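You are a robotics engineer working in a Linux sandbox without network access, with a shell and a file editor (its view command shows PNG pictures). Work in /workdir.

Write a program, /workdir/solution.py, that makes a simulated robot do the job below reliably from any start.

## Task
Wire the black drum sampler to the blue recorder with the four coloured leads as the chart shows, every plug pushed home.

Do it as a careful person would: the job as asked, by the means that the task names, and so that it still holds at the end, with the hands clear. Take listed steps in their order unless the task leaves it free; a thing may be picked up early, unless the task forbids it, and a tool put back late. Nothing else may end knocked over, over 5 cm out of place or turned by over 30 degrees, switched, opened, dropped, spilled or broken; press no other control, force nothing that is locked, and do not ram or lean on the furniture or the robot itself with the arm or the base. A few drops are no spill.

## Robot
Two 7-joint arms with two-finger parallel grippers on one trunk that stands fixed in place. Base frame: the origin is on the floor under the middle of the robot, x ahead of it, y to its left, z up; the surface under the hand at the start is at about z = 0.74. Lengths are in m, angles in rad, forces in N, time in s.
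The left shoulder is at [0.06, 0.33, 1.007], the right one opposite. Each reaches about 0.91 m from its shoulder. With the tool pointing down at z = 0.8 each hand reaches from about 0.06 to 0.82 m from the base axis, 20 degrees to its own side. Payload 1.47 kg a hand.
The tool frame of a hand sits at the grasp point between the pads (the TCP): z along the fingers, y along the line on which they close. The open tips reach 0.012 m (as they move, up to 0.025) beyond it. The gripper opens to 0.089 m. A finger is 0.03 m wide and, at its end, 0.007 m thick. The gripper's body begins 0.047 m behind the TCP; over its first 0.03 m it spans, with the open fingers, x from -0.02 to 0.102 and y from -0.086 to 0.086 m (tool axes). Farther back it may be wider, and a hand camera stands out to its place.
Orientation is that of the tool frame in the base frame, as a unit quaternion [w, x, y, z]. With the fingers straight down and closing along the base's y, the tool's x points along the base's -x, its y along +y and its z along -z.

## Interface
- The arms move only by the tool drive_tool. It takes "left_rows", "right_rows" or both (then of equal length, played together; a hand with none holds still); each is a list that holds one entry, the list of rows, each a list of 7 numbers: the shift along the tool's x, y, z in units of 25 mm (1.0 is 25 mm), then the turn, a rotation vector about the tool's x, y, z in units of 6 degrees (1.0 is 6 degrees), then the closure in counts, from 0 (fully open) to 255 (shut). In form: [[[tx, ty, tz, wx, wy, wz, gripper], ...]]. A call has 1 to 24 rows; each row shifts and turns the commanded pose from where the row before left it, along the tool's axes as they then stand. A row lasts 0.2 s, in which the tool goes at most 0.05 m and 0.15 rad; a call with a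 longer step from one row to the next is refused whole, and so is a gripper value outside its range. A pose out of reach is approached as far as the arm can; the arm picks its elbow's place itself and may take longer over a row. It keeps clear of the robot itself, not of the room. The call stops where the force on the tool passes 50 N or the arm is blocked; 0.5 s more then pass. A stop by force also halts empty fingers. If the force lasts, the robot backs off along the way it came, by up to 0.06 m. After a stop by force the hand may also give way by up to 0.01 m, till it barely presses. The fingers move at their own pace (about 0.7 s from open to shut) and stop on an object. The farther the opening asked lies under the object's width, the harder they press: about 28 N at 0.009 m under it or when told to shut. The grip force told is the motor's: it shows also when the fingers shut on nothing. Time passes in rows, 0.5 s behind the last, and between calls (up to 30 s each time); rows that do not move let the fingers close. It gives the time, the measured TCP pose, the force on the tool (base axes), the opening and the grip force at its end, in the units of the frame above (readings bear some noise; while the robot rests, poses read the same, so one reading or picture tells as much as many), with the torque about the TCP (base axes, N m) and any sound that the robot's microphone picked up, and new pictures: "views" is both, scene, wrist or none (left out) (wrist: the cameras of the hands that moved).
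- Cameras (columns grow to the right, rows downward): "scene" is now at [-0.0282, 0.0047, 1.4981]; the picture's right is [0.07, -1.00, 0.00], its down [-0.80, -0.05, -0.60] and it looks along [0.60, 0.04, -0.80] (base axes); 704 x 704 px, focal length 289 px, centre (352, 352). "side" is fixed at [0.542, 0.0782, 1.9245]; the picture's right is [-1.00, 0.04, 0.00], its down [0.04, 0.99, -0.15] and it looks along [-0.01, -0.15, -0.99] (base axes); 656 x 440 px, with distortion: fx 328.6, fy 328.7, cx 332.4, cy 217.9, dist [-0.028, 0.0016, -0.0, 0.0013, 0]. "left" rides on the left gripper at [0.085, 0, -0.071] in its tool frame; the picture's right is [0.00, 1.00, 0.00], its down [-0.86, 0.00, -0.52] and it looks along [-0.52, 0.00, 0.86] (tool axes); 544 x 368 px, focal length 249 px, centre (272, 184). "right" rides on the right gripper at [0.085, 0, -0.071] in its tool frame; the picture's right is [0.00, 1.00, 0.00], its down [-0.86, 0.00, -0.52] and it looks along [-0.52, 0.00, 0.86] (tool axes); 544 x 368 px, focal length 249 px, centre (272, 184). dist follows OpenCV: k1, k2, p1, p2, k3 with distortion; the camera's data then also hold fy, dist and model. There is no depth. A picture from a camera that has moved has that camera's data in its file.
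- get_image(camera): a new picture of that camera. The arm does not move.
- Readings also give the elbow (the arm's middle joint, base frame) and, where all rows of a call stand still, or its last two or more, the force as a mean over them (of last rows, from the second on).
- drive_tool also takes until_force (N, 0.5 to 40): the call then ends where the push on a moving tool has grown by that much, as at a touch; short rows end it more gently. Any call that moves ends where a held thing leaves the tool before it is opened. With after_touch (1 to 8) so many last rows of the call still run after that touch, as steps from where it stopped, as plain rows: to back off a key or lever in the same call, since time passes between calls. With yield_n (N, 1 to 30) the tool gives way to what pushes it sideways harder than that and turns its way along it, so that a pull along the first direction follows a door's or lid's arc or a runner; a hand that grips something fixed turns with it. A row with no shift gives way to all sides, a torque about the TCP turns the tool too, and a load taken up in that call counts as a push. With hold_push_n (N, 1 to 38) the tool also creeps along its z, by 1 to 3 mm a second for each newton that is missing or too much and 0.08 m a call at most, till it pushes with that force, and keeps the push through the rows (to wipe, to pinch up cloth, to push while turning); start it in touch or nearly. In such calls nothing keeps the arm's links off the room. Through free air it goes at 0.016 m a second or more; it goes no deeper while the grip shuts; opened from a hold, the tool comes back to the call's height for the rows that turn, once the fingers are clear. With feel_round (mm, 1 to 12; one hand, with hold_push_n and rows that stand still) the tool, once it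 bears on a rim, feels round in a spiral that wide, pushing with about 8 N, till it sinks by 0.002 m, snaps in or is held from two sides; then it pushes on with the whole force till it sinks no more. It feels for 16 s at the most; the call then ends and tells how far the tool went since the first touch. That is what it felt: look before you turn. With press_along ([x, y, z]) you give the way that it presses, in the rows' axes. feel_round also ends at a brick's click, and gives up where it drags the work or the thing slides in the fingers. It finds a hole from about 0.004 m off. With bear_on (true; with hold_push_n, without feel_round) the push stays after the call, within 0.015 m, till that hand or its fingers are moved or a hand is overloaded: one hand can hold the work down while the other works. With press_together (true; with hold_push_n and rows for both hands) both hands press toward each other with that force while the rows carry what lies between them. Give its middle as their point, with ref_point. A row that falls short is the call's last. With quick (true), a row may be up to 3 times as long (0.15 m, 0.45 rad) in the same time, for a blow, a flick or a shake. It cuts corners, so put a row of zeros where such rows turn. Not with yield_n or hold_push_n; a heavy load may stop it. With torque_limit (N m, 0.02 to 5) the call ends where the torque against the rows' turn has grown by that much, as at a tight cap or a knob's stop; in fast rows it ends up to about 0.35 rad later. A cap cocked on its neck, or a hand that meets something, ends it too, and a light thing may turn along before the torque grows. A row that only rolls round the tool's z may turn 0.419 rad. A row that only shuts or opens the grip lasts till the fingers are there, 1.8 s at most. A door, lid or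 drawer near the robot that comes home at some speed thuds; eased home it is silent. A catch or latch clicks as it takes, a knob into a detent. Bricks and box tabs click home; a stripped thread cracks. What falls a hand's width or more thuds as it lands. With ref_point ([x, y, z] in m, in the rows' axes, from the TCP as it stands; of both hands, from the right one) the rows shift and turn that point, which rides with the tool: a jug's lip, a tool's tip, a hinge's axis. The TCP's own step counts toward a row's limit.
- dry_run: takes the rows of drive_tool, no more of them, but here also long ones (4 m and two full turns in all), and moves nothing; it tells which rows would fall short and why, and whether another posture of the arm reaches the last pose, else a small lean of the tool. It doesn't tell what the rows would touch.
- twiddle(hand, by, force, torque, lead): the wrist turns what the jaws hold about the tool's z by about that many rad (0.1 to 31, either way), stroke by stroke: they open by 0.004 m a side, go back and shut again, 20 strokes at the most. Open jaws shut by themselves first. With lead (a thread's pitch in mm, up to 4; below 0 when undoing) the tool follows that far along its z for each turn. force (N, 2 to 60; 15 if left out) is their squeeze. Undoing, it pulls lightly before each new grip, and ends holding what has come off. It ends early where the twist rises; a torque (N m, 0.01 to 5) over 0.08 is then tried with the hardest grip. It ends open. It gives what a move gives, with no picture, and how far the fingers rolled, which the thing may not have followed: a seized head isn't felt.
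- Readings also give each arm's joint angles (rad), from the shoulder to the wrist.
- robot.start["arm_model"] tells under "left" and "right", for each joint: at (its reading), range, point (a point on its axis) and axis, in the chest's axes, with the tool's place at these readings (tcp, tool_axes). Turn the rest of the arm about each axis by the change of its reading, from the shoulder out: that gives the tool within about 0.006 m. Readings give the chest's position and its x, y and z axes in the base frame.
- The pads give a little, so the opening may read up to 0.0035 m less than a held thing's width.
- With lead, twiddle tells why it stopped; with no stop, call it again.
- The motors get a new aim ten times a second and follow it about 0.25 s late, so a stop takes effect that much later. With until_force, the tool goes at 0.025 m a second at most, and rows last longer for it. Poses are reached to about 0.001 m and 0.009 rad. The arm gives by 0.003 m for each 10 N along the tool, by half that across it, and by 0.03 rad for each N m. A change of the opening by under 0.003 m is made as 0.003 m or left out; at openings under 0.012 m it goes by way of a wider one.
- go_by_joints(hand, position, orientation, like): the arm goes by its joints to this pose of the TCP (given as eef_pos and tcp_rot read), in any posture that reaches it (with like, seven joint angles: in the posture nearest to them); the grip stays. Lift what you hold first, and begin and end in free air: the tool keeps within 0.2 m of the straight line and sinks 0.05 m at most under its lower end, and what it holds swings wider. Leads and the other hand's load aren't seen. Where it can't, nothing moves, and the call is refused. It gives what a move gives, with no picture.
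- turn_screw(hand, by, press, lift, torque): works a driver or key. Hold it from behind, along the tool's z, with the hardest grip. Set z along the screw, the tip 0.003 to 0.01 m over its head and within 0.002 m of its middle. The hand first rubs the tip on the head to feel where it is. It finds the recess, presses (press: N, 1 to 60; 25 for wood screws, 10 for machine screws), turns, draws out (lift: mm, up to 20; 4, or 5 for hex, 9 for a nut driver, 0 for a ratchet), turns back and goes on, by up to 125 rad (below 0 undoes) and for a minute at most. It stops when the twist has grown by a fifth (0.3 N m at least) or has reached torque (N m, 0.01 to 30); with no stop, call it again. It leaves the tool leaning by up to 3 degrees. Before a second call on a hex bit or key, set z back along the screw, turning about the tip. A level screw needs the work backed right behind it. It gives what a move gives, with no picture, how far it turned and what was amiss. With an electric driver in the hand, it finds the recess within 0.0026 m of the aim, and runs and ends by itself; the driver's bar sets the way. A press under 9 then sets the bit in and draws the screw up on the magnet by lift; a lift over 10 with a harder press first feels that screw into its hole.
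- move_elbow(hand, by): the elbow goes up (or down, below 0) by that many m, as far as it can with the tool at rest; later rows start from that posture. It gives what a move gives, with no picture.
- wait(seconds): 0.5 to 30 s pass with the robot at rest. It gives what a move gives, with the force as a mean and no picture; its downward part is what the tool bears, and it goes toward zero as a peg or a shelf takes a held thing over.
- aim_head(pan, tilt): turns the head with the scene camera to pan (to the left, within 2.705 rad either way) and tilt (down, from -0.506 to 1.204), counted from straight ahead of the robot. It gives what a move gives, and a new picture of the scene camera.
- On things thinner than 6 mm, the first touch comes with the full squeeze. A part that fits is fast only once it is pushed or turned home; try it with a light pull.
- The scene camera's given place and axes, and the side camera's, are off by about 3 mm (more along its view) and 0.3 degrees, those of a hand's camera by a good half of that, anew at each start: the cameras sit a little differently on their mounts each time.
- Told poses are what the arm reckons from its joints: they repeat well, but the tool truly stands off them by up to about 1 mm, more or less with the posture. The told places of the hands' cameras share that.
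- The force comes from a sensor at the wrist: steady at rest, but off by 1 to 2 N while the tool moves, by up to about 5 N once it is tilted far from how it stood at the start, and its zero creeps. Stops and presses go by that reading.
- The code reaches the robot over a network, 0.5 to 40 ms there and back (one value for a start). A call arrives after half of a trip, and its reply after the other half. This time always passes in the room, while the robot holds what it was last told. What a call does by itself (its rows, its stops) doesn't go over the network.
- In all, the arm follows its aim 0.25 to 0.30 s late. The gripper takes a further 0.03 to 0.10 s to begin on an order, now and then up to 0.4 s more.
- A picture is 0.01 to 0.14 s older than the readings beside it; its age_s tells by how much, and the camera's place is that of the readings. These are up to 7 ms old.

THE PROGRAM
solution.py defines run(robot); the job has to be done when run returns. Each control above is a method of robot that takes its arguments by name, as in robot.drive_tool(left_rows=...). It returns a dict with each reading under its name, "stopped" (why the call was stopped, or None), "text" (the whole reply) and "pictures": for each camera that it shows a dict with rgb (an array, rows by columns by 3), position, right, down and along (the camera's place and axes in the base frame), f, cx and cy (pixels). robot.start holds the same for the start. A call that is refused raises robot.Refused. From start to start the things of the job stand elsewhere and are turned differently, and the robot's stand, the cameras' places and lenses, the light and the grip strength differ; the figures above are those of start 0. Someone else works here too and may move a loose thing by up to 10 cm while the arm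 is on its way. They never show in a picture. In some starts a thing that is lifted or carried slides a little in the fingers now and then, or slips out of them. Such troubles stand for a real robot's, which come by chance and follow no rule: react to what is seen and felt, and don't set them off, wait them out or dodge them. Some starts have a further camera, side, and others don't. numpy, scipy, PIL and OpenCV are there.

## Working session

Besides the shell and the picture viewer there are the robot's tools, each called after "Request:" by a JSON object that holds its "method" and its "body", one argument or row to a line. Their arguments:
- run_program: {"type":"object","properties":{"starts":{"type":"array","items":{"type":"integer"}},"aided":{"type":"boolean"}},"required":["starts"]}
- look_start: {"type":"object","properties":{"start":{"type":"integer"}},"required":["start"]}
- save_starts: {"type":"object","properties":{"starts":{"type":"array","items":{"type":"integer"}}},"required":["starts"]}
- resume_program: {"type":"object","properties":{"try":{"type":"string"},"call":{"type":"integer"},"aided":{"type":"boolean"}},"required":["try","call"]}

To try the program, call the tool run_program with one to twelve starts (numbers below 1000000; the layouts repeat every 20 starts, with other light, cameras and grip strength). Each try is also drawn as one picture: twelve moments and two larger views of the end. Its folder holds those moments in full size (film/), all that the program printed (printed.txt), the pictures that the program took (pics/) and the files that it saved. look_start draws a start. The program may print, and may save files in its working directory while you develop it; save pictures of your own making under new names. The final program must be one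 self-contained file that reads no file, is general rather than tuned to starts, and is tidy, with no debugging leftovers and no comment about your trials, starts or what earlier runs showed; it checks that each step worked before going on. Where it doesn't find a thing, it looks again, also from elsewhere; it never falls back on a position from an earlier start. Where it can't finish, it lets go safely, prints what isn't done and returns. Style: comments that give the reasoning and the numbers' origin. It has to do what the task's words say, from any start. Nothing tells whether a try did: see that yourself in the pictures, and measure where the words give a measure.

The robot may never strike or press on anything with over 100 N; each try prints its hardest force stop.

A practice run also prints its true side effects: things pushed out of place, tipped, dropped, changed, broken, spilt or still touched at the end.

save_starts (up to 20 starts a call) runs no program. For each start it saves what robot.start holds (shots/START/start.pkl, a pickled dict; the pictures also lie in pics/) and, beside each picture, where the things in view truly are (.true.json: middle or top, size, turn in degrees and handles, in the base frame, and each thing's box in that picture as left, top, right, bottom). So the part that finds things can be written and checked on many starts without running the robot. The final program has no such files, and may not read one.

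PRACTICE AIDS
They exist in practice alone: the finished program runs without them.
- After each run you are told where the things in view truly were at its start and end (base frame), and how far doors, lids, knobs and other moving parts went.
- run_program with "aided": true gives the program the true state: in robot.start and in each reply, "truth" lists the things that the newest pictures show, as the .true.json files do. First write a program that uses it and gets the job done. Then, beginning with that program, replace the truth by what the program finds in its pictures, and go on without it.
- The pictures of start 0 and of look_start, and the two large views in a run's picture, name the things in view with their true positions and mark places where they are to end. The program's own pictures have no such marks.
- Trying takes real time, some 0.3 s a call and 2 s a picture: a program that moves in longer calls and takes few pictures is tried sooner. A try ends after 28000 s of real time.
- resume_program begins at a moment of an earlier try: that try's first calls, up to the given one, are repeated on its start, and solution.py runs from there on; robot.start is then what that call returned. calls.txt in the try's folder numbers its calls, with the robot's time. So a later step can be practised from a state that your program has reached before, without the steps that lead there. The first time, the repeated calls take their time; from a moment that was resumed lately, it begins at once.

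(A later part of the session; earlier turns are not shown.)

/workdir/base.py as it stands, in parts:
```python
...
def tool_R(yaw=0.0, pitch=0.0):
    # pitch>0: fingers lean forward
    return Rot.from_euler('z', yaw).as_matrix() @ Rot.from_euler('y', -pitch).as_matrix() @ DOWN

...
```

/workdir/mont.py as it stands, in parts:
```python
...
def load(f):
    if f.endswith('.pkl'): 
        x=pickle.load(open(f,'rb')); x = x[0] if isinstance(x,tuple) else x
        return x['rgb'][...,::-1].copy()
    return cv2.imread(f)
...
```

Request:
{"method": "run_program", "body": {
  "starts": [5,9,13,18],
  "aided": true
}}

```text
start 5: the program crashed; ended at 258 s after 185 calls; force stops 0; side effects: none; picture: runs/008_start5/film.png
truly, at the start (base frame, m): red lead middle [0.535, 0.355, 0.743]; red plug middle [0.666, 0.422, 0.747], turned -74.0 degrees; red plug middle [0.682, 0.368, 0.747], turned -74.0 degrees; yellow lead middle [0.465, -0.303, 0.744]; yellow plug middle [0.604, -0.242, 0.747], turned -76.0 degrees; yellow plug middle [0.607, -0.299, 0.747], turned -75.0 degrees; green lead middle [0.361, 0.278, 0.743]; green plug middle [0.502, 0.319, 0.747], turned -81.0 degrees; green plug middle [0.508, 0.261, 0.747], turned -86.0 degrees; white lead middle [0.396, -0.378, 0.743]; white plug middle [0.534, -0.36, 0.747], turned -97.0 degrees; white plug middle [0.546, -0.412, 0.747], turned -95.0 degrees
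truly, at the end (base frame, m): red lead middle [0.544, 0.279, 0.743]; red plug middle [0.631, 0.404, 0.747], turned -45.0 degrees; red plug middle [0.662, 0.358, 0.747], turned -45.0 degrees; yellow lead middle [0.373, -0.094, 0.744]; yellow plug middle [0.476, -0.187, 0.747], turned -138.0 degrees; yellow plug middle [0.441, -0.23, 0.747], turned -159.0 degrees; green lead middle [0.435, 0.002, 0.752]; green plug middle [0.51, 0.229, 0.747], turned -23.0 degrees; green plug middle [0.533, -0.165, 0.785], turned -90.0 degrees; white lead middle [0.392, -0.036, 0.762]; white plug middle [0.533, 0.045, 0.785], turned -90.0 degrees; white plug middle [0.529, -0.085, 0.785], turned -90.0 degrees; wiring chart middle [0.773, 0.107, 0.873], turned -91.0 degrees
Traceback (most recent call last):
  File "solution.py", line 894, in run
    if self.work_on(colour) == "skip":
       ~~~~~~~~~~~~^^^^^^^^
  File "solution.py", line 877, in work_on
    return self.put_in(plug, box, hand, pose, gap, pitch, roll)
           ~~~~~~~~~~~^^^^^^^^^^^^^^^^^^^^^^^^^^^^^^^^^^^^^^^^^
  File "solution.py", line 857, in put_in
    raise Trouble("no snap")
<run_path>.Trouble: no snap

During handling of the above exception, another exception occurred:

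Traceback (most recent call last):
  File "solution.py", line 946, in run
    _run(_Spy(robot)); log("END")
    ~~~~^^^^^^^^^^^^^
  File "solution.py", line 907, in run
    Job(robot).run()
    ~~~~~~~~~~~~~~^^
  File "solution.py", line 901, in run
    hand.move(shifted(hand.pose, 0.05 * Z))
    ~~~~~~~~~^^^^^^^^^^^^^^^^^^^^^^^^^^^^^^
  File "solution.py", line 564, in move
    raise Trouble(f"the {self.name} hand did not get where it should: {self.stopped or 'out of reach'}")
<run_path>.Trouble: the right hand did not get where it should: out of reach

start 9: the program ran to its end; ended at 505 s after 389 calls; force stops 0; side effects: none; picture: runs/008_start9/film.png
truly, at the start (base frame, m): red lead middle [0.58, 0.457, 0.743]; red plug middle [0.722, 0.496, 0.747], turned -85.0 degrees; red plug middle [0.727, 0.44, 0.747], turned -85.0 degrees; yellow lead middle [0.379, -0.12, 0.742]; yellow plug middle [0.52, -0.081, 0.747], turned -85.0 degrees; yellow plug middle [0.525, -0.136, 0.747], turned -85.0 degrees; green lead middle [0.449, 0.375, 0.743]; green plug middle [0.591, 0.338, 0.747], turned -115.0 degrees; green plug middle [0.568, 0.288, 0.747], turned -115.0 degrees; white lead middle [0.453, -0.396, 0.743]; white plug middle [0.586, -0.333, 0.747], turned -75.0 degrees; white plug middle [0.6, -0.387, 0.747], turned -75.0 degrees; wiring chart middle [0.823, 0.193, 0.873], turned -91.0 degrees
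truly, at the end (base frame, m): red lead middle [0.407, 0.054, 0.744]; red plug middle [0.484, 0.244, 0.747], turned -28.0 degrees; red plug middle [0.549, -0.077, 0.747], turned -114.0 degrees; yellow lead middle [0.45, 0.069, 0.763]; yellow plug middle [0.583, 0.175, 0.785], turned -90.0 degrees; yellow plug middle [0.582, 0.005, 0.785], turned -90.0 degrees; green lead middle [0.454, 0.016, 0.76]; green plug middle [0.582, 0.135, 0.785], turned -90.0 degrees; green plug middle [0.582, -0.115, 0.785], turned -90.0 degrees; white lead middle [0.442, 0.033, 0.763]; white plug middle [0.583, 0.095, 0.785], turned -90.0 degrees; white plug middle [0.583, -0.035, 0.785], turned -90.0 degrees; black pickup middle [0.466, -0.61, 0.755], turned -90.0 degrees; gold pickup middle [0.466, -0.7, 0.755], turned -90.0 degrees; pickup ring middle [0.576, -0.61, 0.744], turned -90.0 degrees; pickup ring middle [0.576, -0.7, 0.744], turned -90.0 degrees

start 13: the program crashed; ended at 78 s after 45 calls; force stops 0; side effects: none; picture: runs/008_start13/film.png
truly, at the start (base frame, m): red lead middle [0.528, 0.382, 0.743]; red plug middle [0.672, 0.406, 0.747], turned -89.0 degrees; red plug middle [0.673, 0.351, 0.747], turned -89.0 degrees; yellow lead middle [0.443, -0.279, 0.743]; yellow plug middle [0.589, -0.258, 0.747], turned -93.0 degrees; yellow plug middle [0.586, -0.314, 0.747], turned -93.0 degrees; green lead middle [0.438, 0.303, 0.743]; green plug middle [0.586, 0.299, 0.747], turned -100.0 degrees; green plug middle [0.572, 0.245, 0.747], turned -103.0 degrees; white lead middle [0.584, -0.338, 0.743]; white plug middle [0.732, -0.315, 0.747], turned -116.0 degrees; white plug middle [0.707, -0.365, 0.747], turned -116.0 degrees; black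 pickup middle [0.466, -0.66, 0.755], turned -90.0 degrees; gold pickup middle [0.466, -0.75, 0.755], turned -90.0 degrees; pickup ring middle [0.576, -0.66, 0.744], turned -90.0 degrees; pickup ring middle [0.576, -0.75, 0.744], turned -90.0 degrees
truly, at the end (base frame, m): red lead middle [0.528, 0.382, 0.743]; red plug middle [0.672, 0.406, 0.747], turned -89.0 degrees; red plug middle [0.673, 0.351, 0.747], turned -89.0 degrees; yellow lead middle [0.443, -0.279, 0.743]; yellow plug middle [0.589, -0.258, 0.747], turned -93.0 degrees; yellow plug middle [0.586, -0.314, 0.747], turned -93.0 degrees; green lead middle [0.401, -0.019, 0.743]; green plug middle [0.503, 0.156, 0.747], turned -32.0 degrees; green plug middle [0.518, -0.173, 0.747], turned -129.0 degrees; white lead middle [0.584, -0.338, 0.743]; white plug middle [0.732, -0.315, 0.747], turned -116.0 degrees; white plug middle [0.707, -0.365, 0.747], turned -116.0 degrees; black pickup middle [0.466, -0.66, 0.755], turned -90.0 degrees; gold pickup middle [0.466, -0.75, 0.755], turned -90.0 degrees; pickup ring middle [0.576, -0.66, 0.744], turned -90.0 degrees; pickup ring middle [0.576, -0.75, 0.744], turned -90.0 degrees
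Traceback (most recent call last):
  File "solution.py", line 894, in run
    if self.work_on(colour) == "skip":
       ~~~~~~~~~~~~^^^^^^^^
  File "solution.py", line 877, in work_on
    return self.put_in(plug, box, hand, pose, gap, pitch, roll)
           ~~~~~~~~~~~^^^^^^^^^^^^^^^^^^^^^^^^^^^^^^^^^^^^^^^^^
  File "solution.py", line 833, in put_in
    hand.move(*path, step=0.02)
    ~~~~~~~~~^^^^^^^^^^^^^^^^^^
  File "solution.py", line 564, in move
    raise Trouble(f"the {self.name} hand did not get where it should: {self.stopped or 'out of reach'}")
<run_path>.Trouble: the left hand did not get where it should: out of reach

During handling of the above exception, another exception occurred:

Traceback (most recent call last):
  File "solution.py", line 946, in run
    _run(_Spy(robot)); log("END")
    ~~~~^^^^^^^^^^^^^
  File "solution.py", line 907, in run
    Job(robot).run()
    ~~~~~~~~~~~~~~^^
  File "solution.py", line 901, in run
    hand.move(shifted(hand.pose, 0.05 * Z))
    ~~~~~~~~~^^^^^^^^^^^^^^^^^^^^^^^^^^^^^^
  File "solution.py", line 564, in move
    raise Trouble(f"the {self.name} hand did not get where it should: {self.stopped or 'out of reach'}")
<run_path>.Trouble: the left hand did not get where it should: out of reach

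start 18: the program ran to its end; ended at 452 s after 341 calls; force stops 0; side effects: none; picture: runs/008_start18/film.png
truly, at the start (base frame, m): red lead middle [0.66, 0.383, 0.743]; red plug middle [0.789, 0.452, 0.747], turned -73.0 degrees; red plug middle [0.806, 0.399, 0.747], turned -73.0 degrees; yellow lead middle [0.591, -0.321, 0.743]; yellow plug middle [0.724, -0.258, 0.747], turned -76.0 degrees; yellow plug middle [0.738, -0.313, 0.747], turned -76.0 degrees; green lead middle [0.446, 0.323, 0.742]; green plug middle [0.592, 0.317, 0.747], turned -104.0 degrees; green plug middle [0.583, 0.268, 0.747], turned -101.0 degrees; white lead middle [0.671, -0.506, 0.743]; white plug middle [0.773, -0.399, 0.747], turned -54.0 degrees; white plug middle [0.805, -0.445, 0.747], turned -54.0 degrees; black pickup middle [0.516, -0.66, 0.755], turned -90.0 degrees; gold pickup middle [0.516, -0.75, 0.755], turned -90.0 degrees
truly, at the end (base frame, m): red lead middle [0.511, 0.017, 0.763]; red plug middle [0.633, 0.165, 0.785], turned -90.0 degrees; red plug middle [0.633, -0.125, 0.785], turned -90.0 degrees; yellow lead middle [0.488, 0.036, 0.756]; yellow plug middle [0.633, 0.125, 0.785], turned -90.0 degrees; yellow plug middle [0.606, -0.063, 0.747], turned -113.0 degrees; green lead middle [0.504, -0.031, 0.761]; green plug middle [0.632, 0.085, 0.785], turned -90.0 degrees; green plug middle [0.632, -0.165, 0.785], turned -91.0 degrees; white lead middle [0.491, -0.019, 0.763]; white plug middle [0.632, 0.045, 0.785], turned -90.0 degrees; white plug middle [0.633, -0.085, 0.785], turned -90.0 degrees; black pickup middle [0.516, -0.66, 0.755], turned -90.0 degrees; gold pickup middle [0.516, -0.75, 0.755], turned -90.0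 degrees; pickup ring middle [0.626, -0.66, 0.744], turned -90.0 degrees
```

```bash
cd /workdir; cut -c1-200 runs/008_start18/log.txt | grep -v "^.\{8,13\}    [-0-9]" ; sed -n 1,40p runs/008_start9/log.txt | cut -c1-200
```

```text
  44.6 #26 yellow sampler right at [ 0.077 -0.26 ] 0.25 gap 0.026 pitch 0.0 roll 0.25
  48.2 #29   seen-true along -0.2 across 0.5 z 0.0 yaw -0.1 tilt 90 score 0.95
  55.5 #33 felt table at 1.0 [-0.3  0.4  0.7] True
  57.2 #35 gap 0.0139
  57.2 #36    gripped true-model [ 0.3 -0.3 -1. ] yaw 14.0 tilt 90 gap 0.0139
  66.5 #40    ready true-model [ 1.3 -0.5 -1.3] yaw 0.0 tilt 90 gap 0.0136
  69.3 #41 first 12.0 [-0.4 -1.   0.4] False False [22.165 -0.165  0.377]
  76.9 #49    > drive_tool heard: snap
  76.9 #50    home true-model [ 1.1 -0.9 -0.6] yaw 0.0 tilt 90 gap 0.0136
  83.6 #56 yellow recorder right at [-0.06  -0.174] -0.88 gap 0.026 pitch 0.14 roll 0.0
  88.0 #59   seen-true along -1.6 across 0.2 z 0.0 yaw 2.6 tilt 90 score 0.86
  94.7 #63 felt table at 1.0 [0.  0.6 0.3] True
  96.5 #65 gap 0.0139
  96.5 #66    gripped true-model [ 0.8 -1.4 -1. ] yaw -49.0 tilt 90 gap 0.0139
 102.8 #69    ready true-model [ 0.9 -0.3 -1.3] yaw 0.0 tilt 90 gap 0.0139
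 105.5 #70 first 3.7 [0.  0.6 0. ] True False [13.658 -0.242 -0.208]
 105.5 #71    missed true-model [ 1.1 -0.6 -0.8] yaw 0.0 tilt 90 gap 0.0139
 106.3 #72 TROUBLE yellow the pin missed the jack
 110.4 #77 yellow recorder right at [-0.048 -0.05 ] -0.54 gap 0.026 pitch 0.0 roll 0.0
 114.4 #80   seen-true along -0.3 across 0.4 z 0.0 yaw 2.0 tilt 90 score 0.93
 123.7 #87 felt table at 1.0 [-0.4 -0.2  0.4] True
 125.6 #89 gap 0.0139
 125.6 #90    gripped true-model [ 0.2 -0.1 -1. ] yaw -30.0 tilt 90 gap 0.0139
 132.6 #95    ready true-model [ 0.4 -0.  -1.1] yaw 0.0 tilt 90 gap 0.0136
 135.4 #96 first 3.9 [-0.3  0.6 -0.5] True False [13.794  0.364 -0.698]
 135.4 #97    missed true-model [-0.1 -0.2 -1.3] yaw 0.0 tilt 90 gap 0.0136
 136.2 #98 TROUBLE yellow the pin missed the jack
 142.8 #105 yellow recorder right at [-0.048 -0.048] -0.54 gap 0.026 pitch 0.0 roll 0.0
 146.6 #108   seen-true along -1.0 across -0.4 z 0.0 yaw 1.7 tilt 90 score 0.91
 153.8 #113 felt table at 0.9 [-0.1  0.2  0.7] True
 155.8 #115 gap 0.0139
 155.8 #116    gripped true-model [ 0.  -1.2 -0.9] yaw -31.0 tilt 90 gap 0.0139
 163.0 #121    ready true-model [ 0.6 -0.5 -0.6] yaw 0.0 tilt 90 gap 0.0136
 165.7 #122 first 4.7 [-0.3  0.4 -0.7] True False [14.636  0.864  0.799]
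 165.7 #123    missed true-model [ 1.1 -0.6 -0.8] yaw 0.0 tilt 90 gap 0.0136
 166.7 #124 TROUBLE yellow the pin missed the jack
 171.8 #129 green recorder left at [-0.064  0.273] -0.14 gap 0.026 pitch 0.0 roll -0.25
 176.8 #132   seen-true along -2.5 across -0.1 z 0.0 yaw 0.6 tilt 90 score 0.98
 183.8 #136 felt table at 0.2 [ 0.2  0.3 -0.3] True
 185.5 #138 gap 0.0139
 185.5 #139    gripped true-model [ 2.5 -0.8 -0.2] yaw -10.0 tilt 90 gap 0.0139
 193.1 #142    ready true-model [3.4 0.1 0.2] yaw 0.0 tilt 92 gap 0.0136
 195.8 #143 first 10.4 [-1.1 -2.3 -2.3] False False [20.527 -0.564 -0.913]
 205.1 #151    > drive_tool heard: snap
 205.1 #152    home true-model [ 3.4 -0.   0.3] yaw 0.0 tilt 91 gap 0.0136
 212.3 #158 green sampler left at [-0.107  0.187] 1.14 gap 0.026 pitch 0.0 roll 0.0
 217.2 #161   seen-true along -2.2 across 0.5 z 0.0 yaw -3.8 tilt 90 score 0.81
 224.4 #165 felt table at 0.4 [-0.2  0.2 -0.1] True
 226.1 #167 gap 0.0139
 226.1 #168    gripped true-model [ 1.3  1.8 -0.4] yaw 63.0 tilt 90 gap 0.0139
 233.8 #172    ready true-model [ 2.4  0.4 -0.3] yaw 0.0 tilt 90 gap 0.0136
 236.6 #173 first 11.4 [-2.4 -1.6  0.1] False False [21.362 -0.374  0.4  ]
 244.7 #180    > drive_tool heard: snap
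 244.7 #181    home true-model [ 2.2 -0.2 -0.5] yaw 0.0 tilt 90 gap 0.0136
 247.9 #185 red recorder left at [0.159 0.395] 0.27 gap 0.026 pitch 0.28 roll 0.0
 252.8 #188   seen-true along -1.8 across 0.4 z 0.0 yaw -0.8 tilt 90 score 0.95
 262.2 #194 felt table at 0.6 [-0.3  0.7  0. ] True
 263.9 #196 gap 0.0139
 263.9 #197    gripped true-model [ 1.8  1.1 -0.6] yaw 17.0 tilt 90 gap 0.0139
 276.7 #203    ready true-model [ 1.5  0.1 -0.8] yaw 0.0 tilt 90 gap 0.0139
 279.5 #204 first 11.4 [-1.9 -1.7  0.7] False False [21.334 -0.622  0.28 ]
 294.7 #217    > drive_tool heard: snap
 294.7 #218    home true-model [-5.  -0.2  3.3] yaw 0.0 tilt 91 gap 0.0139
 304.1 #226 red sampler left at [-0.119  0.193] 1.13 gap 0.026 pitch 0.0 roll 0.0
 308.7 #229   seen-true along -1.3 across 0.5 z 0.0 yaw -4.0 tilt 90 score 0.58
 318.0 #236 felt table at 0.3 [ 0.1  0.7 -0.1] True
 319.7 #238 gap 0.0139
 319.7 #239    gripped true-model [ 0.4  0.8 -0.3] yaw 62.0 tilt 90 gap 0.0139
 326.7 #242    ready true-model [ 0.9  0.  -0.1] yaw 0.0 tilt 90 gap 0.0136
 329.5 #243 first 10.5 [-1.6 -1.6  0. ] False False [20.561 -0.774  0.401]
 338.8 #251    > drive_tool heard: snap
 338.8 #252    home true-model [ 1.5 -0.1 -0.7] yaw 0.0 tilt 90 gap 0.0136
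 367.3 #274    > dry_run right hand would fall short: row 2, 3, 4, 5 (row 2: joint 7 at its end (1 is at the shoulder); short by 0.031 m and 0.105 rad; another posture of the arm reaches the last pose
 367.3 #274 dry run fails
 367.3 #275    > dry_run right hand would fall short: row 2, 3, 4, 5 (row 2: joint 7 at its end (1 is at the shoulder); short by 0.01 m and 0.052 rad; another posture of the arm reaches the last pose)
 367.3 #275 dry run fails
 367.3 #276 white sampler right at [ 0.129 -0.407] 0.55 gap 0.038 pitch 0.14 roll 0.0
 371.0 #279   seen-true along 1.8 across -1.2 z 0.0 yaw -3.4 tilt 90 score 0.76
 377.6 #283 felt table at 0.3 [0.3 0.4 0.2] True
 379.3 #285 gap 0.0139
 379.3 #286    gripped true-model [-1.3 -1.  -0.3] yaw 9.0 tilt 90 gap 0.0139
 390.6 #291    ready true-model [-0.4 -0.7  0.1] yaw 0.0 tilt 90 gap 0.0139
 393.4 #292 first 12.3 [-0.2  0.1 -0.4] False False [22.221  0.026 -0.308]
 401.0 #300    > drive_tool heard: snap
 401.0 #301    home true-model [-0.7 -0.8  0. ] yaw 0.0 tilt 90 gap 0.0139
 407.5 #307 white recorder right at [-0.075 -0.272] -0.94 gap 0.026 pitch 0.0 roll 0.0
 411.9 #310   seen-true along 0.5 across 1.2 z 0.0 yaw 2.8 tilt 90 score 0.67
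 420.9 #317 felt table at 0.7 [0.1 0.  0.2] True
 422.9 #319 gap 0.0136
 422.9 #320    gripped true-model [-1.1  0.8 -0.7] yaw -53.0 tilt 90 gap 0.0136
 430.9 #325    ready true-model [-1.  -0.8 -1. ] yaw 0.0 tilt 90 gap 0.0136
 433.9 #326 first 11.5 [-0.1  0.3 -0.1] False False [21.376 -0.036  0.699]
 444.3 #335    > drive_tool heard: snap
 444.3 #336    home true-model [-0.8 -0.8 -1.2] yaw 0.0 tilt 90 gap 0.0136
 451.8 #341 END
  42.0 #26 yellow sampler right at [-0.075 -0.134] 0.09 gap 0.026 pitch 0.0 roll 0.25
  46.5 #29   seen-true along 0.8 across -0.6 z 0.0 yaw -0.1 tilt 90 score 0.99
  53.9 #33 felt table at 0.2 [-0.1 -0.4  0.5] True
  55.8 #35 gap 0.014
  55.8 #36    gripped true-model [-0.9  0.1 -0.2] yaw 5.0 tilt 90 gap 0.014
  61.8 #39    ready true-model [-0.2  0.2 -0. ] yaw 0.0 tilt 90 gap 0.014
  64.8 #40 first 9.7 [-3.6  0.8  0.6] False False [19.625  0.509 -0.112]
  65.8 #41     13.0 [-3.4  0.9  0.7] False False
  66.8 #42     14.8 [-5.7 -0.6  1.2] False False
  67.7 #43     16.1 [-8.7 -2.2  2.8] False False
  68.7 #44     18.1 [-10.2  -2.7   3.2] False False
  69.7 #45     21.1 [-10.3  -3.    3.2] False False
  70.7 #46     24.7 [-10.3  -3.1   3.1] False False
  71.6 #47    > drive_tool heard: snap
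  71.6 #47     26.9 [-11.   -3.2   3.9] False True
  71.6 #48    home true-model [ 0.   0.6 -0.1] yaw 1.0 tilt 90 gap 0.014
  77.6 #54 yellow recorder right at [-0.083 -0.169] -0.89 gap 0.026 pitch 0.0 roll 0.0
  81.9 #57   seen-true along 0.2 across -1.0 z 0.0 yaw 3.3 tilt 90 score 0.63
  89.3 #61 felt table at 0.3 [-0.2  0.3 -0.1] True
  91.0 #63 gap 0.014
  91.0 #64    gripped true-model [ 0.7  0.9 -0.3] yaw -49.0 tilt 90 gap 0.014
  97.2 #67    ready true-model [ 0.3  0.5 -0.7] yaw 0.0 tilt 90 gap 0.0137
 100.1 #68 first 7.8 [ 0.7  0.9 -0.8] True False [17.861  0.814  0.   ]
 100.1 #69    missed true-model [0.6 0.  0. ] yaw 0.0 tilt 90 gap 0.0137
 101.1 #70 TROUBLE yellow the pin missed the jack
 105.2 #75 yellow recorder right at [-0.042 -0.055] -0.5 gap 0.026 pitch 0.0 roll 0.0
 109.2 #78   seen-true along 1.0 across 0.5 z 0.0 yaw 1.2 tilt 90 score 0.98
 116.5 #82 felt table at 0.1 [ 0.3 -0.2  0.1] True
 118.2 #84 gap 0.014
 118.2 #85    gripped true-model [-0.4  0.6 -0.1] yaw -30.0 tilt 90 gap 0.014
 124.6 #89    ready true-model [-0.8 -0.3  0.4] yaw 0.0 tilt 90 gap 0.014
 127.6 #90 first 8.6 [-1.  -0.1  0.2] True False [18.693  0.313  0.198]
 128.6 #91     8.7 [-6.7 -2.   2.2] False False
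 129.6 #92     11.8 [-5.5 -2.1  1.9] False False
 130.5 #93     14.3 [-7.3 -2.7  2.2] False False
 131.5 #94     15.0 [-10.3  -3.8   3.8] False False
 132.5 #95     16.1 [-15.1  -4.6   5.3] False False
 133.5 #96     16.9 [-19.6  -5.9   6.5] False False
 134.4 #97     17.6 [-22.6  -7.2   7.5] False False
 135.4 #98     17.8 [-26.8  -8.8  10. ] False False
```

```bash
cd /workdir && for s in 5 9 13; do echo == $s; cut -c1-220 runs/008_start$s/log.txt | grep -v "^.\{8,13\}    [-0-9]" ; done
```

```text
== 5
  44.6 #26    > dry_run right hand would fall short: row 7, 8, 9, 10 (row 7: joint 1 at its end (1 is at the shoulder); short by 0.004 m and 0.0 rad; another posture of the arm reaches the last pose)
  44.6 #26 dry run fails
  44.6 #26 NO PLAN yellow [ 0.055 -0.246] 0.25
  50.2 #29 green recorder left at [-0.042  0.259] 0.07 gap 0.026 pitch 0.0 roll 0.0
  54.7 #32   seen-true along 1.4 across 0.7 z 0.0 yaw -0.1 tilt 90 score 0.99
  63.8 #39 felt table at 0.4 [0.2 0.4 0.1] True
  65.5 #41 gap 0.0141
  65.5 #42    gripped true-model [-1.3 -1.6 -0.4] yaw 3.0 tilt 90 gap 0.0141
  75.8 #48    ready true-model [-2.1 -1.7  0.1] yaw 0.0 tilt 90 gap 0.0141
  78.8 #49 first 10.9 [-1.3 -1.6 -0.3] False False [21.072 -0.739  0.303]
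  91.4 #62    > drive_tool heard: snap
  91.4 #63    home true-model [-3.9 -1.1  0.8] yaw 0.0 tilt 91 gap 0.0135
  98.9 #68 NO PLAN green [-0.034  0.219] 1.15
 102.6 #71 white sampler right at [-0.016 -0.36 ] -0.11 gap 0.026 pitch 0.0 roll 0.0
 107.2 #74   seen-true along 0.5 across 2.8 z 0.0 yaw 0.6 tilt 88 score 0.97
 116.5 #81 felt table at 0.4 [-0.1 -0.2 -0.2] True
 118.2 #83 gap 0.0135
 118.2 #84    gripped true-model [ 0.2  0.2 -0.4] yaw -6.0 tilt 88 gap 0.0135
 128.5 #89    ready true-model [ 0.1  0.4 -0.5] yaw 0.0 tilt 88 gap 0.0135
 130.7 #90 first 0.5 [-0.4 -0.4 -0.3] True False [10.481 -0.458 -0.195]
 130.7 #91    missed true-model [-0.3 -0.1 -0.8] yaw 0.0 tilt 88 gap 0.0135
 131.5 #92 TROUBLE white the pin missed the jack
 147.9 #103 white sampler left at [-0.051  0.055] 0.76 gap 0.026 pitch 0.14 roll 0.0
 153.9 #106   seen-true along 5.0 across 0.9 z 0.0 yaw -1.0 tilt 90 score 0.91
 163.3 #113 felt table at 0.1 [0.2 0.  0.5] True
 165.1 #115 gap 0.0141
 165.1 #116    gripped true-model [-2.6 -4.5 -0.1] yaw 43.0 tilt 90 gap 0.0141
 171.2 #119    ready true-model [-3.8 -1.3  0.6] yaw 0.0 tilt 90 gap 0.0141
 174.0 #120 first 11.8 [-0.5 -2.6 -0.7] False False [21.749 -0.061  0.094]
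 184.1 #130    > drive_tool heard: snap
 184.1 #131    home true-model [-3.9 -1.6 -0.3] yaw 0.0 tilt 89 gap 0.0141
 209.7 #149 white recorder right at [-0.055 -0.337] -1.06 gap 0.026 pitch 0.0 roll 0.0
 215.0 #152   seen-true along -1.3 across 2.7 z 0.0 yaw 1.9 tilt 90 score 0.86
 222.8 #157 felt table at 0.4 [-0.4 -0.1 -0.5] True
 224.7 #159 gap 0.0135
 224.7 #160    gripped true-model [ 1.1 -0.5 -0.4] yaw -62.0 tilt 90 gap 0.0135
 232.8 #164    ready true-model [ 0.7  0.5 -0.1] yaw 0.0 tilt 91 gap 0.0141
 236.1 #165 first 9.4 [-0.3 -0.4 -1. ] True False [19.291 -1.183  0.199]
 252.2 #180    home true-model [-9.1 -0.6  3.7] yaw 0.0 tilt 91 gap 0.0135
 256.2 #183 TROUBLE white no snap
== 9
  42.0 #26 yellow sampler right at [-0.075 -0.134] 0.09 gap 0.026 pitch 0.0 roll 0.25
  46.5 #29   seen-true along 0.8 across -0.6 z 0.0 yaw -0.1 tilt 90 score 0.99
  53.9 #33 felt table at 0.2 [-0.1 -0.4  0.5] True
  55.8 #35 gap 0.014
  55.8 #36    gripped true-model [-0.9  0.1 -0.2] yaw 5.0 tilt 90 gap 0.014
  61.8 #39    ready true-model [-0.2  0.2 -0. ] yaw 0.0 tilt 90 gap 0.014
  64.8 #40 first 9.7 [-3.6  0.8  0.6] False False [19.625  0.509 -0.112]
  71.6 #47    > drive_tool heard: snap
  71.6 #48    home true-model [ 0.   0.6 -0.1] yaw 1.0 tilt 90 gap 0.014
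  77.6 #54 yellow recorder right at [-0.083 -0.169] -0.89 gap 0.026 pitch 0.0 roll 0.0
  81.9 #57   seen-true along 0.2 across -1.0 z 0.0 yaw 3.3 tilt 90 score 0.63
  89.3 #61 felt table at 0.3 [-0.2  0.3 -0.1] True
  91.0 #63 gap 0.014
  91.0 #64    gripped true-model [ 0.7  0.9 -0.3] yaw -49.0 tilt 90 gap 0.014
  97.2 #67    ready true-model [ 0.3  0.5 -0.7] yaw 0.0 tilt 90 gap 0.0137
 100.1 #68 first 7.8 [ 0.7  0.9 -0.8] True False [17.861  0.814  0.   ]
 100.1 #69    missed true-model [0.6 0.  0. ] yaw 0.0 tilt 90 gap 0.0137
 101.1 #70 TROUBLE yellow the pin missed the jack
 105.2 #75 yellow recorder right at [-0.042 -0.055] -0.5 gap 0.026 pitch 0.0 roll 0.0
 109.2 #78   seen-true along 1.0 across 0.5 z 0.0 yaw 1.2 tilt 90 score 0.98
 116.5 #82 felt table at 0.1 [ 0.3 -0.2  0.1] True
 118.2 #84 gap 0.014
 118.2 #85    gripped true-model [-0.4  0.6 -0.1] yaw -30.0 tilt 90 gap 0.014
 124.6 #89    ready true-model [-0.8 -0.3  0.4] yaw 0.0 tilt 90 gap 0.014
 127.6 #90 first 8.6 [-1.  -0.1  0.2] True False [18.693  0.313  0.198]
 139.3 #102    > drive_tool heard: snap
 139.3 #103    home true-model [-2.4 -0.3  1.2] yaw 0.0 tilt 91 gap 0.014
 146.7 #109    > dry_run left hand would fall short: row 8, 9, 10, 11 (row 8: joint 1 at its end (1 is at the shoulder); short by 0.014 m and 0.017 rad; another posture of the arm reaches the last pose)
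 146.7 #109 dry run fails
 146.7 #110    > dry_run left hand would fall short: row 8, 9, 10, 11 (row 8: joint 1 at its end (1 is at the shoulder); short by 0.004 m and 0.0 rad; another posture of the arm reaches the last pose)
 146.7 #110 dry run fails
 146.7 #111    > dry_run left hand would fall short: row 7, 8, 9, 10 (row 7: joint 1 at its end (1 is at the shoulder); short by 0.016 m and 0.017 rad; another posture of the arm reaches the last pose)
 146.7 #111 dry run fails
 146.7 #112    > dry_run left hand would fall short: row 8, 9, 10, 11 (row 8: joint 1 at its end (1 is at the shoulder); short by 0.016 m and 0.017 rad; another posture of the arm reaches the last pose)
 146.7 #112 dry run fails
 146.7 #113    > dry_run left hand would fall short: row 9, 10, 11 (row 9: joint 1 at its end (1 is at the shoulder); short by 0.014 m and 0.0 rad; another posture of the arm reaches the last pose)
 146.7 #113 dry run fails
 146.7 #114    > dry_run left hand would fall short: row 7, 8, 9, 10 (row 7: joint 1 at its end (1 is at the shoulder); short by 0.004 m and 0.0 rad; another posture of the arm reaches the last pose)
 146.7 #114 dry run fails
 146.7 #115    > dry_run left hand would fall short: row 8, 9, 10, 11 (row 8: joint 1 at its end (1 is at the shoulder); short by 0.004 m and 0.0 rad; another posture of the arm reaches the last pose)
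 146.7 #115 dry run fails
 146.7 #116 green recorder left at [-0.03   0.241] -0.44 gap 0.038 pitch 0.0 roll 0.0
 151.7 #119   seen-true along 0.6 across -1.8 z 0.0 yaw 1.4 tilt 90 score 0.94
 161.2 #126 felt table at -0.2 [-0.4  0.2  0.8] True
 163.2 #128 gap 0.014
 163.2 #129    gripped true-model [2.1 0.1 0.2] yaw 0.0 tilt 90 gap 0.014
 173.3 #135    ready true-model [ 1.9 -0.1  0. ] yaw 0.0 tilt 92 gap 0.0137
 176.0 #136 first 2.2 [-0.6  0.8  0.2] True False [12.314  0.606 -0.502]
 176.0 #137    missed true-model [ 2.3 -0.  -0.5] yaw 0.0 tilt 92 gap 0.0137
 176.8 #138 TROUBLE green the pin missed the jack
 197.1 #151 green recorder right at [-0.036 -0.163] -0.65 gap 0.032 pitch 0.14 roll 0.0
 202.2 #154   seen-true along 0.7 across 0.4 z 0.0 yaw 0.9 tilt 90 score 0.96
 210.9 #160 felt table at 0.1 [-0.1 -0.6  0.4] True
 212.9 #162 gap 0.0137
 212.9 #163    gripped true-model [-2.9  2.4 -0.1] yaw -27.0 tilt 90 gap 0.0137
 219.8 #168    ready true-model [-2.8  0.3  0.5] yaw 0.0 tilt 90 gap 0.014
 222.7 #169 first 10.3 [-5.2  0.5  1.5] False False [20.371  0.554  0.011]
 229.5 #176    > drive_tool heard: snap
 229.5 #177    home true-model [-3.6  0.2  0. ] yaw 1.0 tilt 90 gap 0.0137
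 245.5 #189 green sampler left at [-0.081  0.167] 1.05 gap 0.026 pitch 0.0 roll 0.0
 250.2 #192   seen-true along 0.2 across -1.3 z 0.0 yaw -3.9 tilt 90 score 0.89
 259.5 #199 felt table at 0.3 [0.2 0.6 0.3] True
 261.2 #201 gap 0.014
 261.2 #202    gripped true-model [-0.1  0.4 -0.3] yaw 58.0 tilt 90 gap 0.014
 267.6 #205    ready true-model [0.2 0.4 0.3] yaw 0.0 tilt 90 gap 0.0137
 270.4 #206 first 11.9 [-2.4  2.9  0.9] False False [21.737  1.101 -0.3  ]
 278.2 #214    > drive_tool heard: snap
 278.2 #215    home true-model [-0.6  0.1  0.1] yaw 0.0 tilt 90 gap 0.014
 285.4 #221    > dry_run right hand would fall short: row 8, 9, 10 (row 8: joint 1 at its end (1 is at the shoulder); short by 0.023 m and 0.0 rad; another posture of the arm reaches the last pose)
 285.4 #221 dry run fails
 285.4 #222    > dry_run right hand would fall short: row 10 (row 10: joint 1 at its end (1 is at the shoulder); short by 0.031 m and 0.0 rad; another posture of the arm reaches the last pose)
 285.4 #222 dry run fails
 285.4 #223    > dry_run right hand would fall short: row 9, 10, 11 (row 9: joint 1 at its end (1 is at the shoulder); short by 0.023 m and 0.0 rad; another posture of the arm reaches the last pose)
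 285.4 #223 dry run fails
 285.4 #224 white sampler right at [-0.009 -0.384] 0.25 gap 0.032 pitch 0.0 roll 0.0
 291.1 #227   seen-true along 1.8 across 0.0 z 0.0 yaw -0.2 tilt 90 score 0.90
 299.7 #233 felt table at -0.2 [-0.1 -0.2 -0.4] True
 301.7 #235 gap 0.014
 301.7 #236    gripped true-model [-2.1  0.   0.2] yaw 3.0 tilt 90 gap 0.014
 312.4 #242    ready true-model [-2.1  0.3  0.2] yaw 0.0 tilt 90 gap 0.014
 315.4 #243 first 9.1 [-4.8  0.2  0.7] False False [19.251  0.751  0.102]
 323.2 #251    > drive_tool heard: snap
 323.2 #252    home true-model [-2.   0.1 -0.4] yaw 0.0 tilt 89 gap 0.014
 332.6 #260 white recorder right at [-0.102 -0.274] -1.03 gap 0.026 pitch 0.0 roll 0.0
 337.7 #263   seen-true along 0.9 across 1.4 z 0.0 yaw 4.5 tilt 90 score 0.67
 345.1 #267 felt table at -0.3 [0.2 0.1 0. ] True
 346.8 #269 gap 0.0137
 346.8 #270    gripped true-model [0.5 1.1 0.3] yaw -58.0 tilt 90 gap 0.0137
 353.8 #273    ready true-model [-0.2  0.1  0.2] yaw 0.0 tilt 91 gap 0.0137
 356.6 #274 first 11.2 [-3.  -0.5  0.3] False False [21.159  0.517 -0.497]
 362.4 #280    > drive_tool heard: snap
 362.4 #281    home true-model [0.  0.1 0.3] yaw 0.0 tilt 90 gap 0.0137
 370.9 #287 red recorder left at [0.133 0.39 ] 0.08 gap 0.026 pitch 0.0 roll 0.0
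 376.3 #290   seen-true along -0.1 across -1.8 z 0.0 yaw -1.3 tilt 90 score 0.99
 386.0 #297 felt table at 0.5 [-0.1 -0.2  0.4] True
 387.8 #299 gap 0.014
 387.8 #300    gripped true-model [ 0.1 -0.2 -0.5] yaw 4.0 tilt 90 gap 0.014
 398.9 #304    ready true-model [ 0.3  0.2 -0.5] yaw 0.0 tilt 90 gap 0.014
 401.7 #305 first 4.0 [-0.5  0.4  0.4] True False [14.046  0.106  0.2  ]
 401.7 #306    missed true-model [-0.5  0.3 -1.2] yaw 0.0 tilt 90 gap 0.014
 402.5 #307 TROUBLE red the pin missed the jack
 417.3 #318 red recorder right at [-0.052 -0.13 ] -0.38 gap 0.026 pitch 0.0 roll 0.0
 422.5 #321   seen-true along 0.1 across -0.2 z 0.0 yaw 0.6 tilt 90 score 1.00
 429.8 #325 felt table at 0.4 [ 0.2 -0.4  0.5] True
 431.5 #327 gap 0.014
 431.5 #328    gripped true-model [-1.1  1.1 -0.4] yaw -23.0 tilt 90 gap 0.014
 436.7 #331    ready true-model [-1.   0.4 -0.3] yaw 0.0 tilt 90 gap 0.014
 439.6 #332 first 7.9 [0.7 0.6 0. ] True False [17.871  0.309  0.4  ]
 439.6 #333    missed true-model [-1.   0.4 -0.4] yaw 0.0 tilt 90 gap 0.014
 440.4 #334 TROUBLE red the pin missed the jack
 446.7 #341 red recorder right at [-0.048 -0.124] -0.41 gap 0.026 pitch 0.0 roll 0.0
 450.3 #344   seen-true along -0.0 across 0.1 z 0.0 yaw 0.2 tilt 90 score 1.00
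 458.2 #349 felt table at 0.4 [ 0.5 -0.3  0.5] True
 459.9 #351 gap 0.014
 459.9 #352    gripped true-model [-0.1  0.9 -0.4] yaw -24.0 tilt 90 gap 0.014
 464.5 #354    ready true-model [-0.1  0.7  0.1] yaw 0.0 tilt 90 gap 0.014
 467.4 #355 first 8.0 [ 0.9  1.8 -0.8] True False [17.869  0.511 -0.2  ]
 467.4 #356    missed true-model [-0.1  0.2  0.2] yaw 0.0 tilt 90 gap 0.014
 468.2 #357 TROUBLE red the pin missed the jack
 474.6 #364 red recorder right at [-0.048 -0.124] -0.43 gap 0.026 pitch 0.0 roll 0.0
 478.2 #367   seen-true along 0.6 across -0.4 z 0.0 yaw 0.3 tilt 90 score 1.00
 487.4 #374 felt table at 0.5 [0.  0.2 0.2] True
 489.1 #376 gap 0.014
 489.1 #377    gripped true-model [ 0.6  0.5 -0.5] yaw -24.0 tilt 90 gap 0.014
 496.1 #382    ready true-model [ 0.5  0.3 -0. ] yaw 0.0 tilt 90 gap 0.014
 498.9 #383 first 7.2 [ 0.7  1.3 -0.4] True False [17.279  0.707  0.199]
 498.9 #384    missed true-model [ 0.7  0.1 -0.2] yaw 0.0 tilt 90 gap 0.014
 499.8 #385 TROUBLE red the pin missed the jack
 504.8 #389 END
== 13
  52.1 #28 green recorder left at [-0.027  0.247] -0.24 gap 0.026 pitch 0.0 roll -0.25
  58.7 #31   seen-true along 0.7 across 0.3 z 0.0 yaw -0.0 tilt 90 score 1.00
  67.8 #38 felt table at 0.4 [-0.4 -0.3  0.4] True
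  69.5 #40 gap 0.0141
  69.5 #41    gripped true-model [-0.6  0.4 -0.4] yaw -13.0 tilt 90 gap 0.0141
  76.6 #43    > drive_tool left hand out of reach, approached as far as the arm can: row 6 (row 6: joint 1 at its end (1 is at the shoulder); short by 0.018 m and 0.0 rad)
  76.6 #43 TROUBLE green the left hand did not get where it should: out of reach
  78.4 #45    > drive_tool left hand out of reach, approached as far as the arm can: row 2 (row 2: joint 1 at its end (1 is at the shoulder); short by 0.025 m and 0.0 rad)
```

View /workdir/runs/008_start18/film.png

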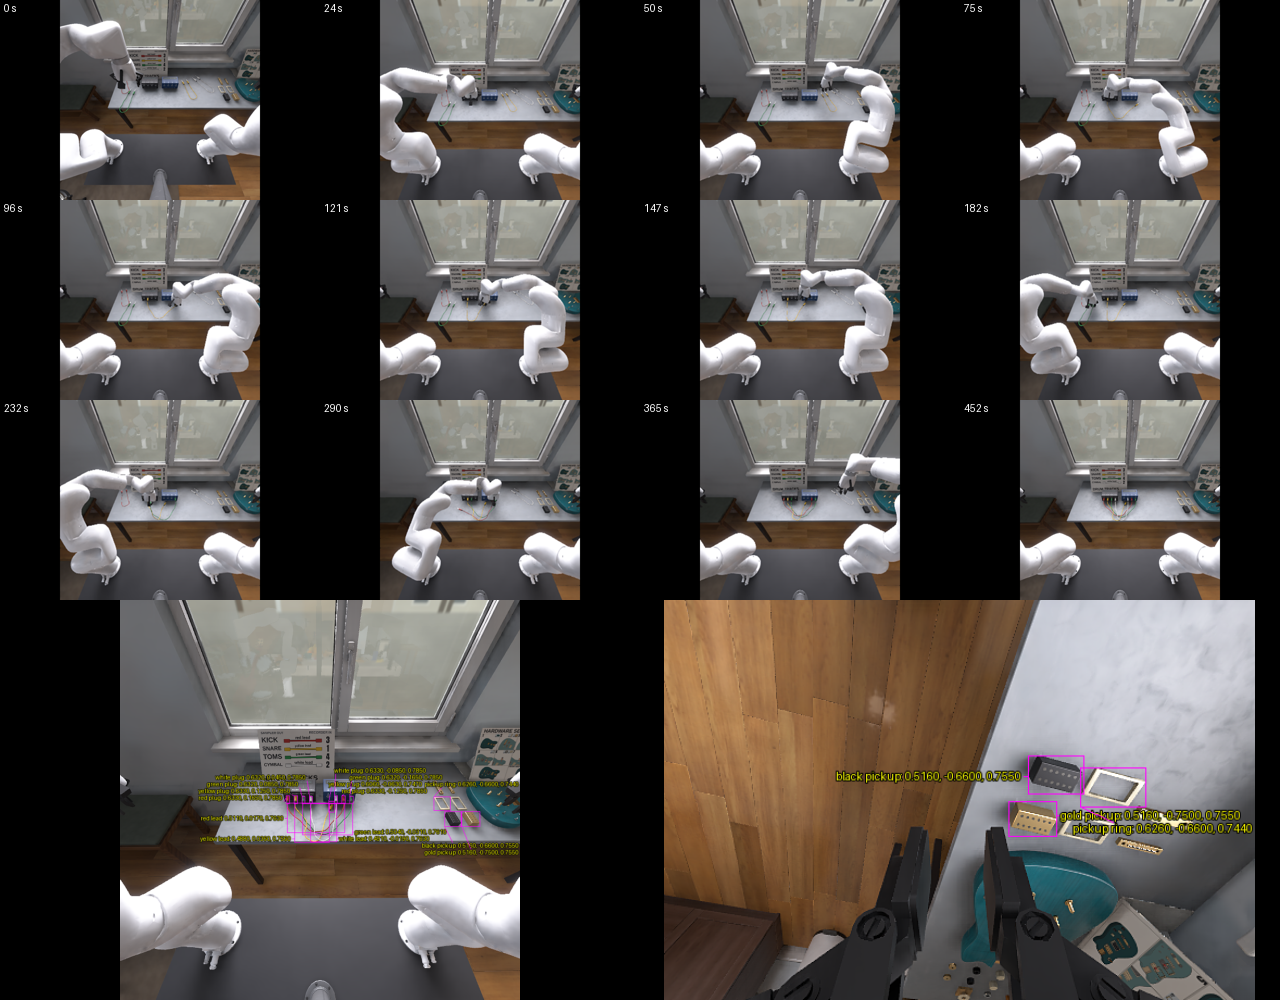

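```bash
cd /workdir && cat > kin.py <<'E'
import pickle, numpy as np
from scipy.spatial.transform import Rotation as Rot
from scipy.optimize import least_squares
from base import tool_R
S=pickle.load(open('shots/0/start.pkl','rb'))
def fk(h,q):
    m=S['arm_model'][h]; T=np.eye(4); pts=[]
    for a,p,ax,qi in zip(m['at'],m['point'],m['axis'],q):
        pts.append((T@[*p,1])[:3]+[0,0,1.007])
        R=Rot.from_rotvec(np.array(ax)/np.linalg.norm(ax)*(qi-a)).as_matrix(); M=np.eye(4); M[:3,:3]=R; M[:3,3]=p-R@p; T=T@M
    return (T@[*m['tcp'],1])[:3]+[0,0,1.007], T[:3,:3]@np.array(m['tool_axes']).T, pts
def ik(h,p,R,q0,j1=None):
    def r(q):
        a,B,_=fk(h,q); return np.r_[(a-p)*10,Rot.from_matrix(B.T@R).as_rotvec(),(q[0]-j1) if j1 is not None else 0,1e-3*(q-q0)]
    s=least_squares(r,q0); return s.x,s.cost
if __name__=='__main__':
    np.set_printoptions(precision=2,suppress=True)
    print(S['arm_model']['right']['axis'][0], S['arm_model']['right']['range'])
    for pos,yaw in (([0.34,0.60,1.08],1.3),([0.36,0.66,1.02],1.2),([0.42,0.62,1.02],0.9),([0.40,0.55,1.05],0.6)):
      for j1 in (-0.8,-1.2,-1.6,-2.0,-2.3):
        q,c=ik('left',np.array(pos),tool_R(yaw),np.array([j1,0.5,-j1-.7,1.9,0,1.4,-2.4]),j1); print(pos,yaw,q,'%.4f'%c,'elbow',fk('left',q)[2][3])
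E
python3 kin.py; grep -A14 "first 3.7\|first 9.4" runs/008_start5/log.txt | cut -c1-150; grep -A14 "#204 first" runs/008_start18/log.txt;  grep -B1 -h "snap$" runs/008_start*/log.txt | grep False | awk '{print $3,$4,$5}' | tr '\n' ';'
```

```text
[0.0, 0.0, 1.0] [[-3.05433, 3.05433], [-2.02458, 2.05949], [-3.05433, 3.05433], [-0.05236, 3.15905], [-3.05433, 3.05433], [-1.65806, 3.10669], [-3.05433, 3.05433]]
[0.34, 0.6, 1.08] 1.3 [-0.8  -0.3   0.03  2.03  0.01  1.42 -2.62] 0.0000 elbow [0.03 0.3  1.3 ]
[0.34, 0.6, 1.08] 1.3 [-1.2  -0.33  0.36  2.03  0.11  1.43 -2.72] 0.0000 elbow [0.06 0.28 1.3 ]
[0.34, 0.6, 1.08] 1.3 [-1.6  -0.41  0.67  2.02  0.25  1.45 -2.84] 0.0000 elbow [0.09 0.25 1.29]
[0.34, 0.6, 1.08] 1.3 [-2.   -0.6   0.91  2.    0.46  1.54 -3.04] 0.0000 elbow [0.16 0.22 1.27]
[0.34, 0.6, 1.08] 1.3 [-2.3   0.95  2.17  1.96 -0.76  1.78 -1.9 ] 0.0000 elbow [-0.06  0.52  1.2 ]
[0.36, 0.66, 1.02] 1.2 [-0.8  -0.11 -0.03  2.01 -0.    1.24 -2.77] 0.0000 elbow [0.07 0.35 1.3 ]
[0.36, 0.66, 1.02] 1.2 [-1.2  -0.11  0.35  2.01  0.04  1.24 -2.81] 0.0000 elbow [0.08 0.34 1.3 ]
[0.36, 0.66, 1.02] 1.2 [-1.6  -0.15  0.72  2.01  0.1   1.25 -2.86] 0.0000 elbow [0.09 0.33 1.3 ]
[0.36, 0.66, 1.02] 1.2 [-2.   -0.24  1.07  2.    0.22  1.27 -2.96] 0.0000 elbow [0.12 0.31 1.3 ]
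[0.36, 0.66, 1.02] 1.2 [-2.3   0.81  1.91  1.95 -0.76  1.54 -2.17] 0.0000 elbow [-0.04  0.51  1.22]
[0.42, 0.62, 1.02] 0.9 [-0.8  -0.05  0.12  1.95  0.01  1.25 -2.92] 0.0000 elbow [0.09 0.35 1.3 ]
[0.42, 0.62, 1.02] 0.9 [-1.2  -0.06  0.51  1.95  0.03  1.25 -2.94] 0.0000 elbow [0.09 0.35 1.3 ]
[0.42, 0.62, 1.02] 0.9 [-1.6  -0.09  0.89  1.95  0.07  1.25 -2.98] 0.0000 elbow [0.1  0.34 1.3 ]
[0.42, 0.62, 1.02] 0.9 [-2.   -0.18  1.24  1.94  0.18  1.26 -3.06] 0.0000 elbow [0.12 0.32 1.3 ]
[0.42, 0.62, 1.02] 0.9 [-2.3  -0.54  1.35  1.92  0.53  1.38 -3.34] 0.0000 elbow [0.19 0.26 1.26]
[0.4, 0.55, 1.05] 0.6 [-0.8  -0.26  0.2   2.06  0.05  1.33 -3.16] 0.0000 elbow [0.05 0.31 1.3 ]
[0.4, 0.55, 1.05] 0.6 [-1.2  -0.3   0.54  2.06  0.16  1.34 -3.26] 0.0000 elbow [0.07 0.28 1.3 ]
[0.4, 0.55, 1.05] 0.6 [-1.6  -0.42  0.85  2.05  0.32  1.38 -3.4 ] 0.0000 elbow [0.1  0.24 1.29]
[0.4, 0.55, 1.05] 0.6 [-2.   -0.71  1.05  2.02  0.6   1.53 -3.65] 0.0000 elbow [0.17 0.19 1.25]
[0.4, 0.55, 1.05] 0.6 [-2.3   0.7   2.1   2.03 -0.59  1.52 -2.59] 0.0000 elbow [-0.02  0.49  1.25]
 236.1 #165 first 9.4 [-0.3 -0.4 -1. ] True False [19.291 -1.183  0.199]
 237.0 #166     9.7 [-6.7 -3.1  2.2] False False
 238.2 #167     13.5 [-4.3 -2.6  0.9] False False
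 239.4 #168     15.4 [-6.1 -3.1  2.2] False False
 240.5 #169     16.5 [-10.7  -4.4   4.5] False False
 241.7 #170     17.0 [-15.8  -5.6   6.3] False False
 242.9 #171     17.4 [-21.2  -7.    8.8] False False
 244.1 #172     17.7 [-24.8  -8.   10.5] False False
 245.2 #173     18.0 [-29.3  -8.8  11.3] False False
 246.4 #174     18.9 [-33.  -10.1  13.4] False False
 247.6 #175     20.3 [-35.5 -10.5  12.7] False False
 248.8 #176     22.2 [-37.3 -10.9  12.9] False False
 249.9 #177     24.7 [-37.7 -10.8  11.9] False False
 251.1 #178     33.8 [-22.1  -5.7   1.3] False False
 252.2 #179     34.2 [-36.4 -12.    8.1] False False
 279.5 #204 first 11.4 [-1.9 -1.7  0.7] False False [21.334 -0.622  0.28 ]
 280.7 #205     12.5 [-4.5 -0.9  0.8] False False
 281.8 #206     13.1 [-8.5  0.9  1. ] False False
 283.0 #207     16.5 [-8.8  1.1  1.1] False False
 284.1 #208     18.9 [-9.5  1.5  1.6] False False
 285.3 #209     19.2 [-15.    4.5   4.4] False False
 286.5 #210     19.2 [-19.8   5.7   6.1] False False
 287.6 #211     20.2 [-24.4   8.5   6.9] False False
 288.8 #212     22.2 [-25.7   8.8   6.2] False False
 289.9 #213     24.7 [-26.7   9.1   6. ] False False
 291.1 #214     26.4 [-29.5  10.2   6.6] False False
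 292.4 #215     32.3 [-24.6   8.7   4.6] False False
 293.5 #216     35.5 [-24.9   8.8   4.5] False False
 294.7 #217    > drive_tool heard: snap
 294.7 #217     38.5 [-25.3   9.1   3.4] False True
29.4 [-8.7 -4.9;26.5 [-12.1 3.7;26.2 [-11.5 1.1;35.5 [-24.9 8.8;28.3 [-10.2 0.4;29.9 [-9. -3.1;30.6 [-13.7 -5.1;30.4 [-27.8 11.2;32.2 [-13. 1.2;24.7 [-10.3 -3.1;26.0 [-29.1 -9.6;24.9 [-12.1 0.2;29.3 [-10.3 3.9;26.0 [-13.7 -4.3;23.1 [-9.3 -2.5;
```

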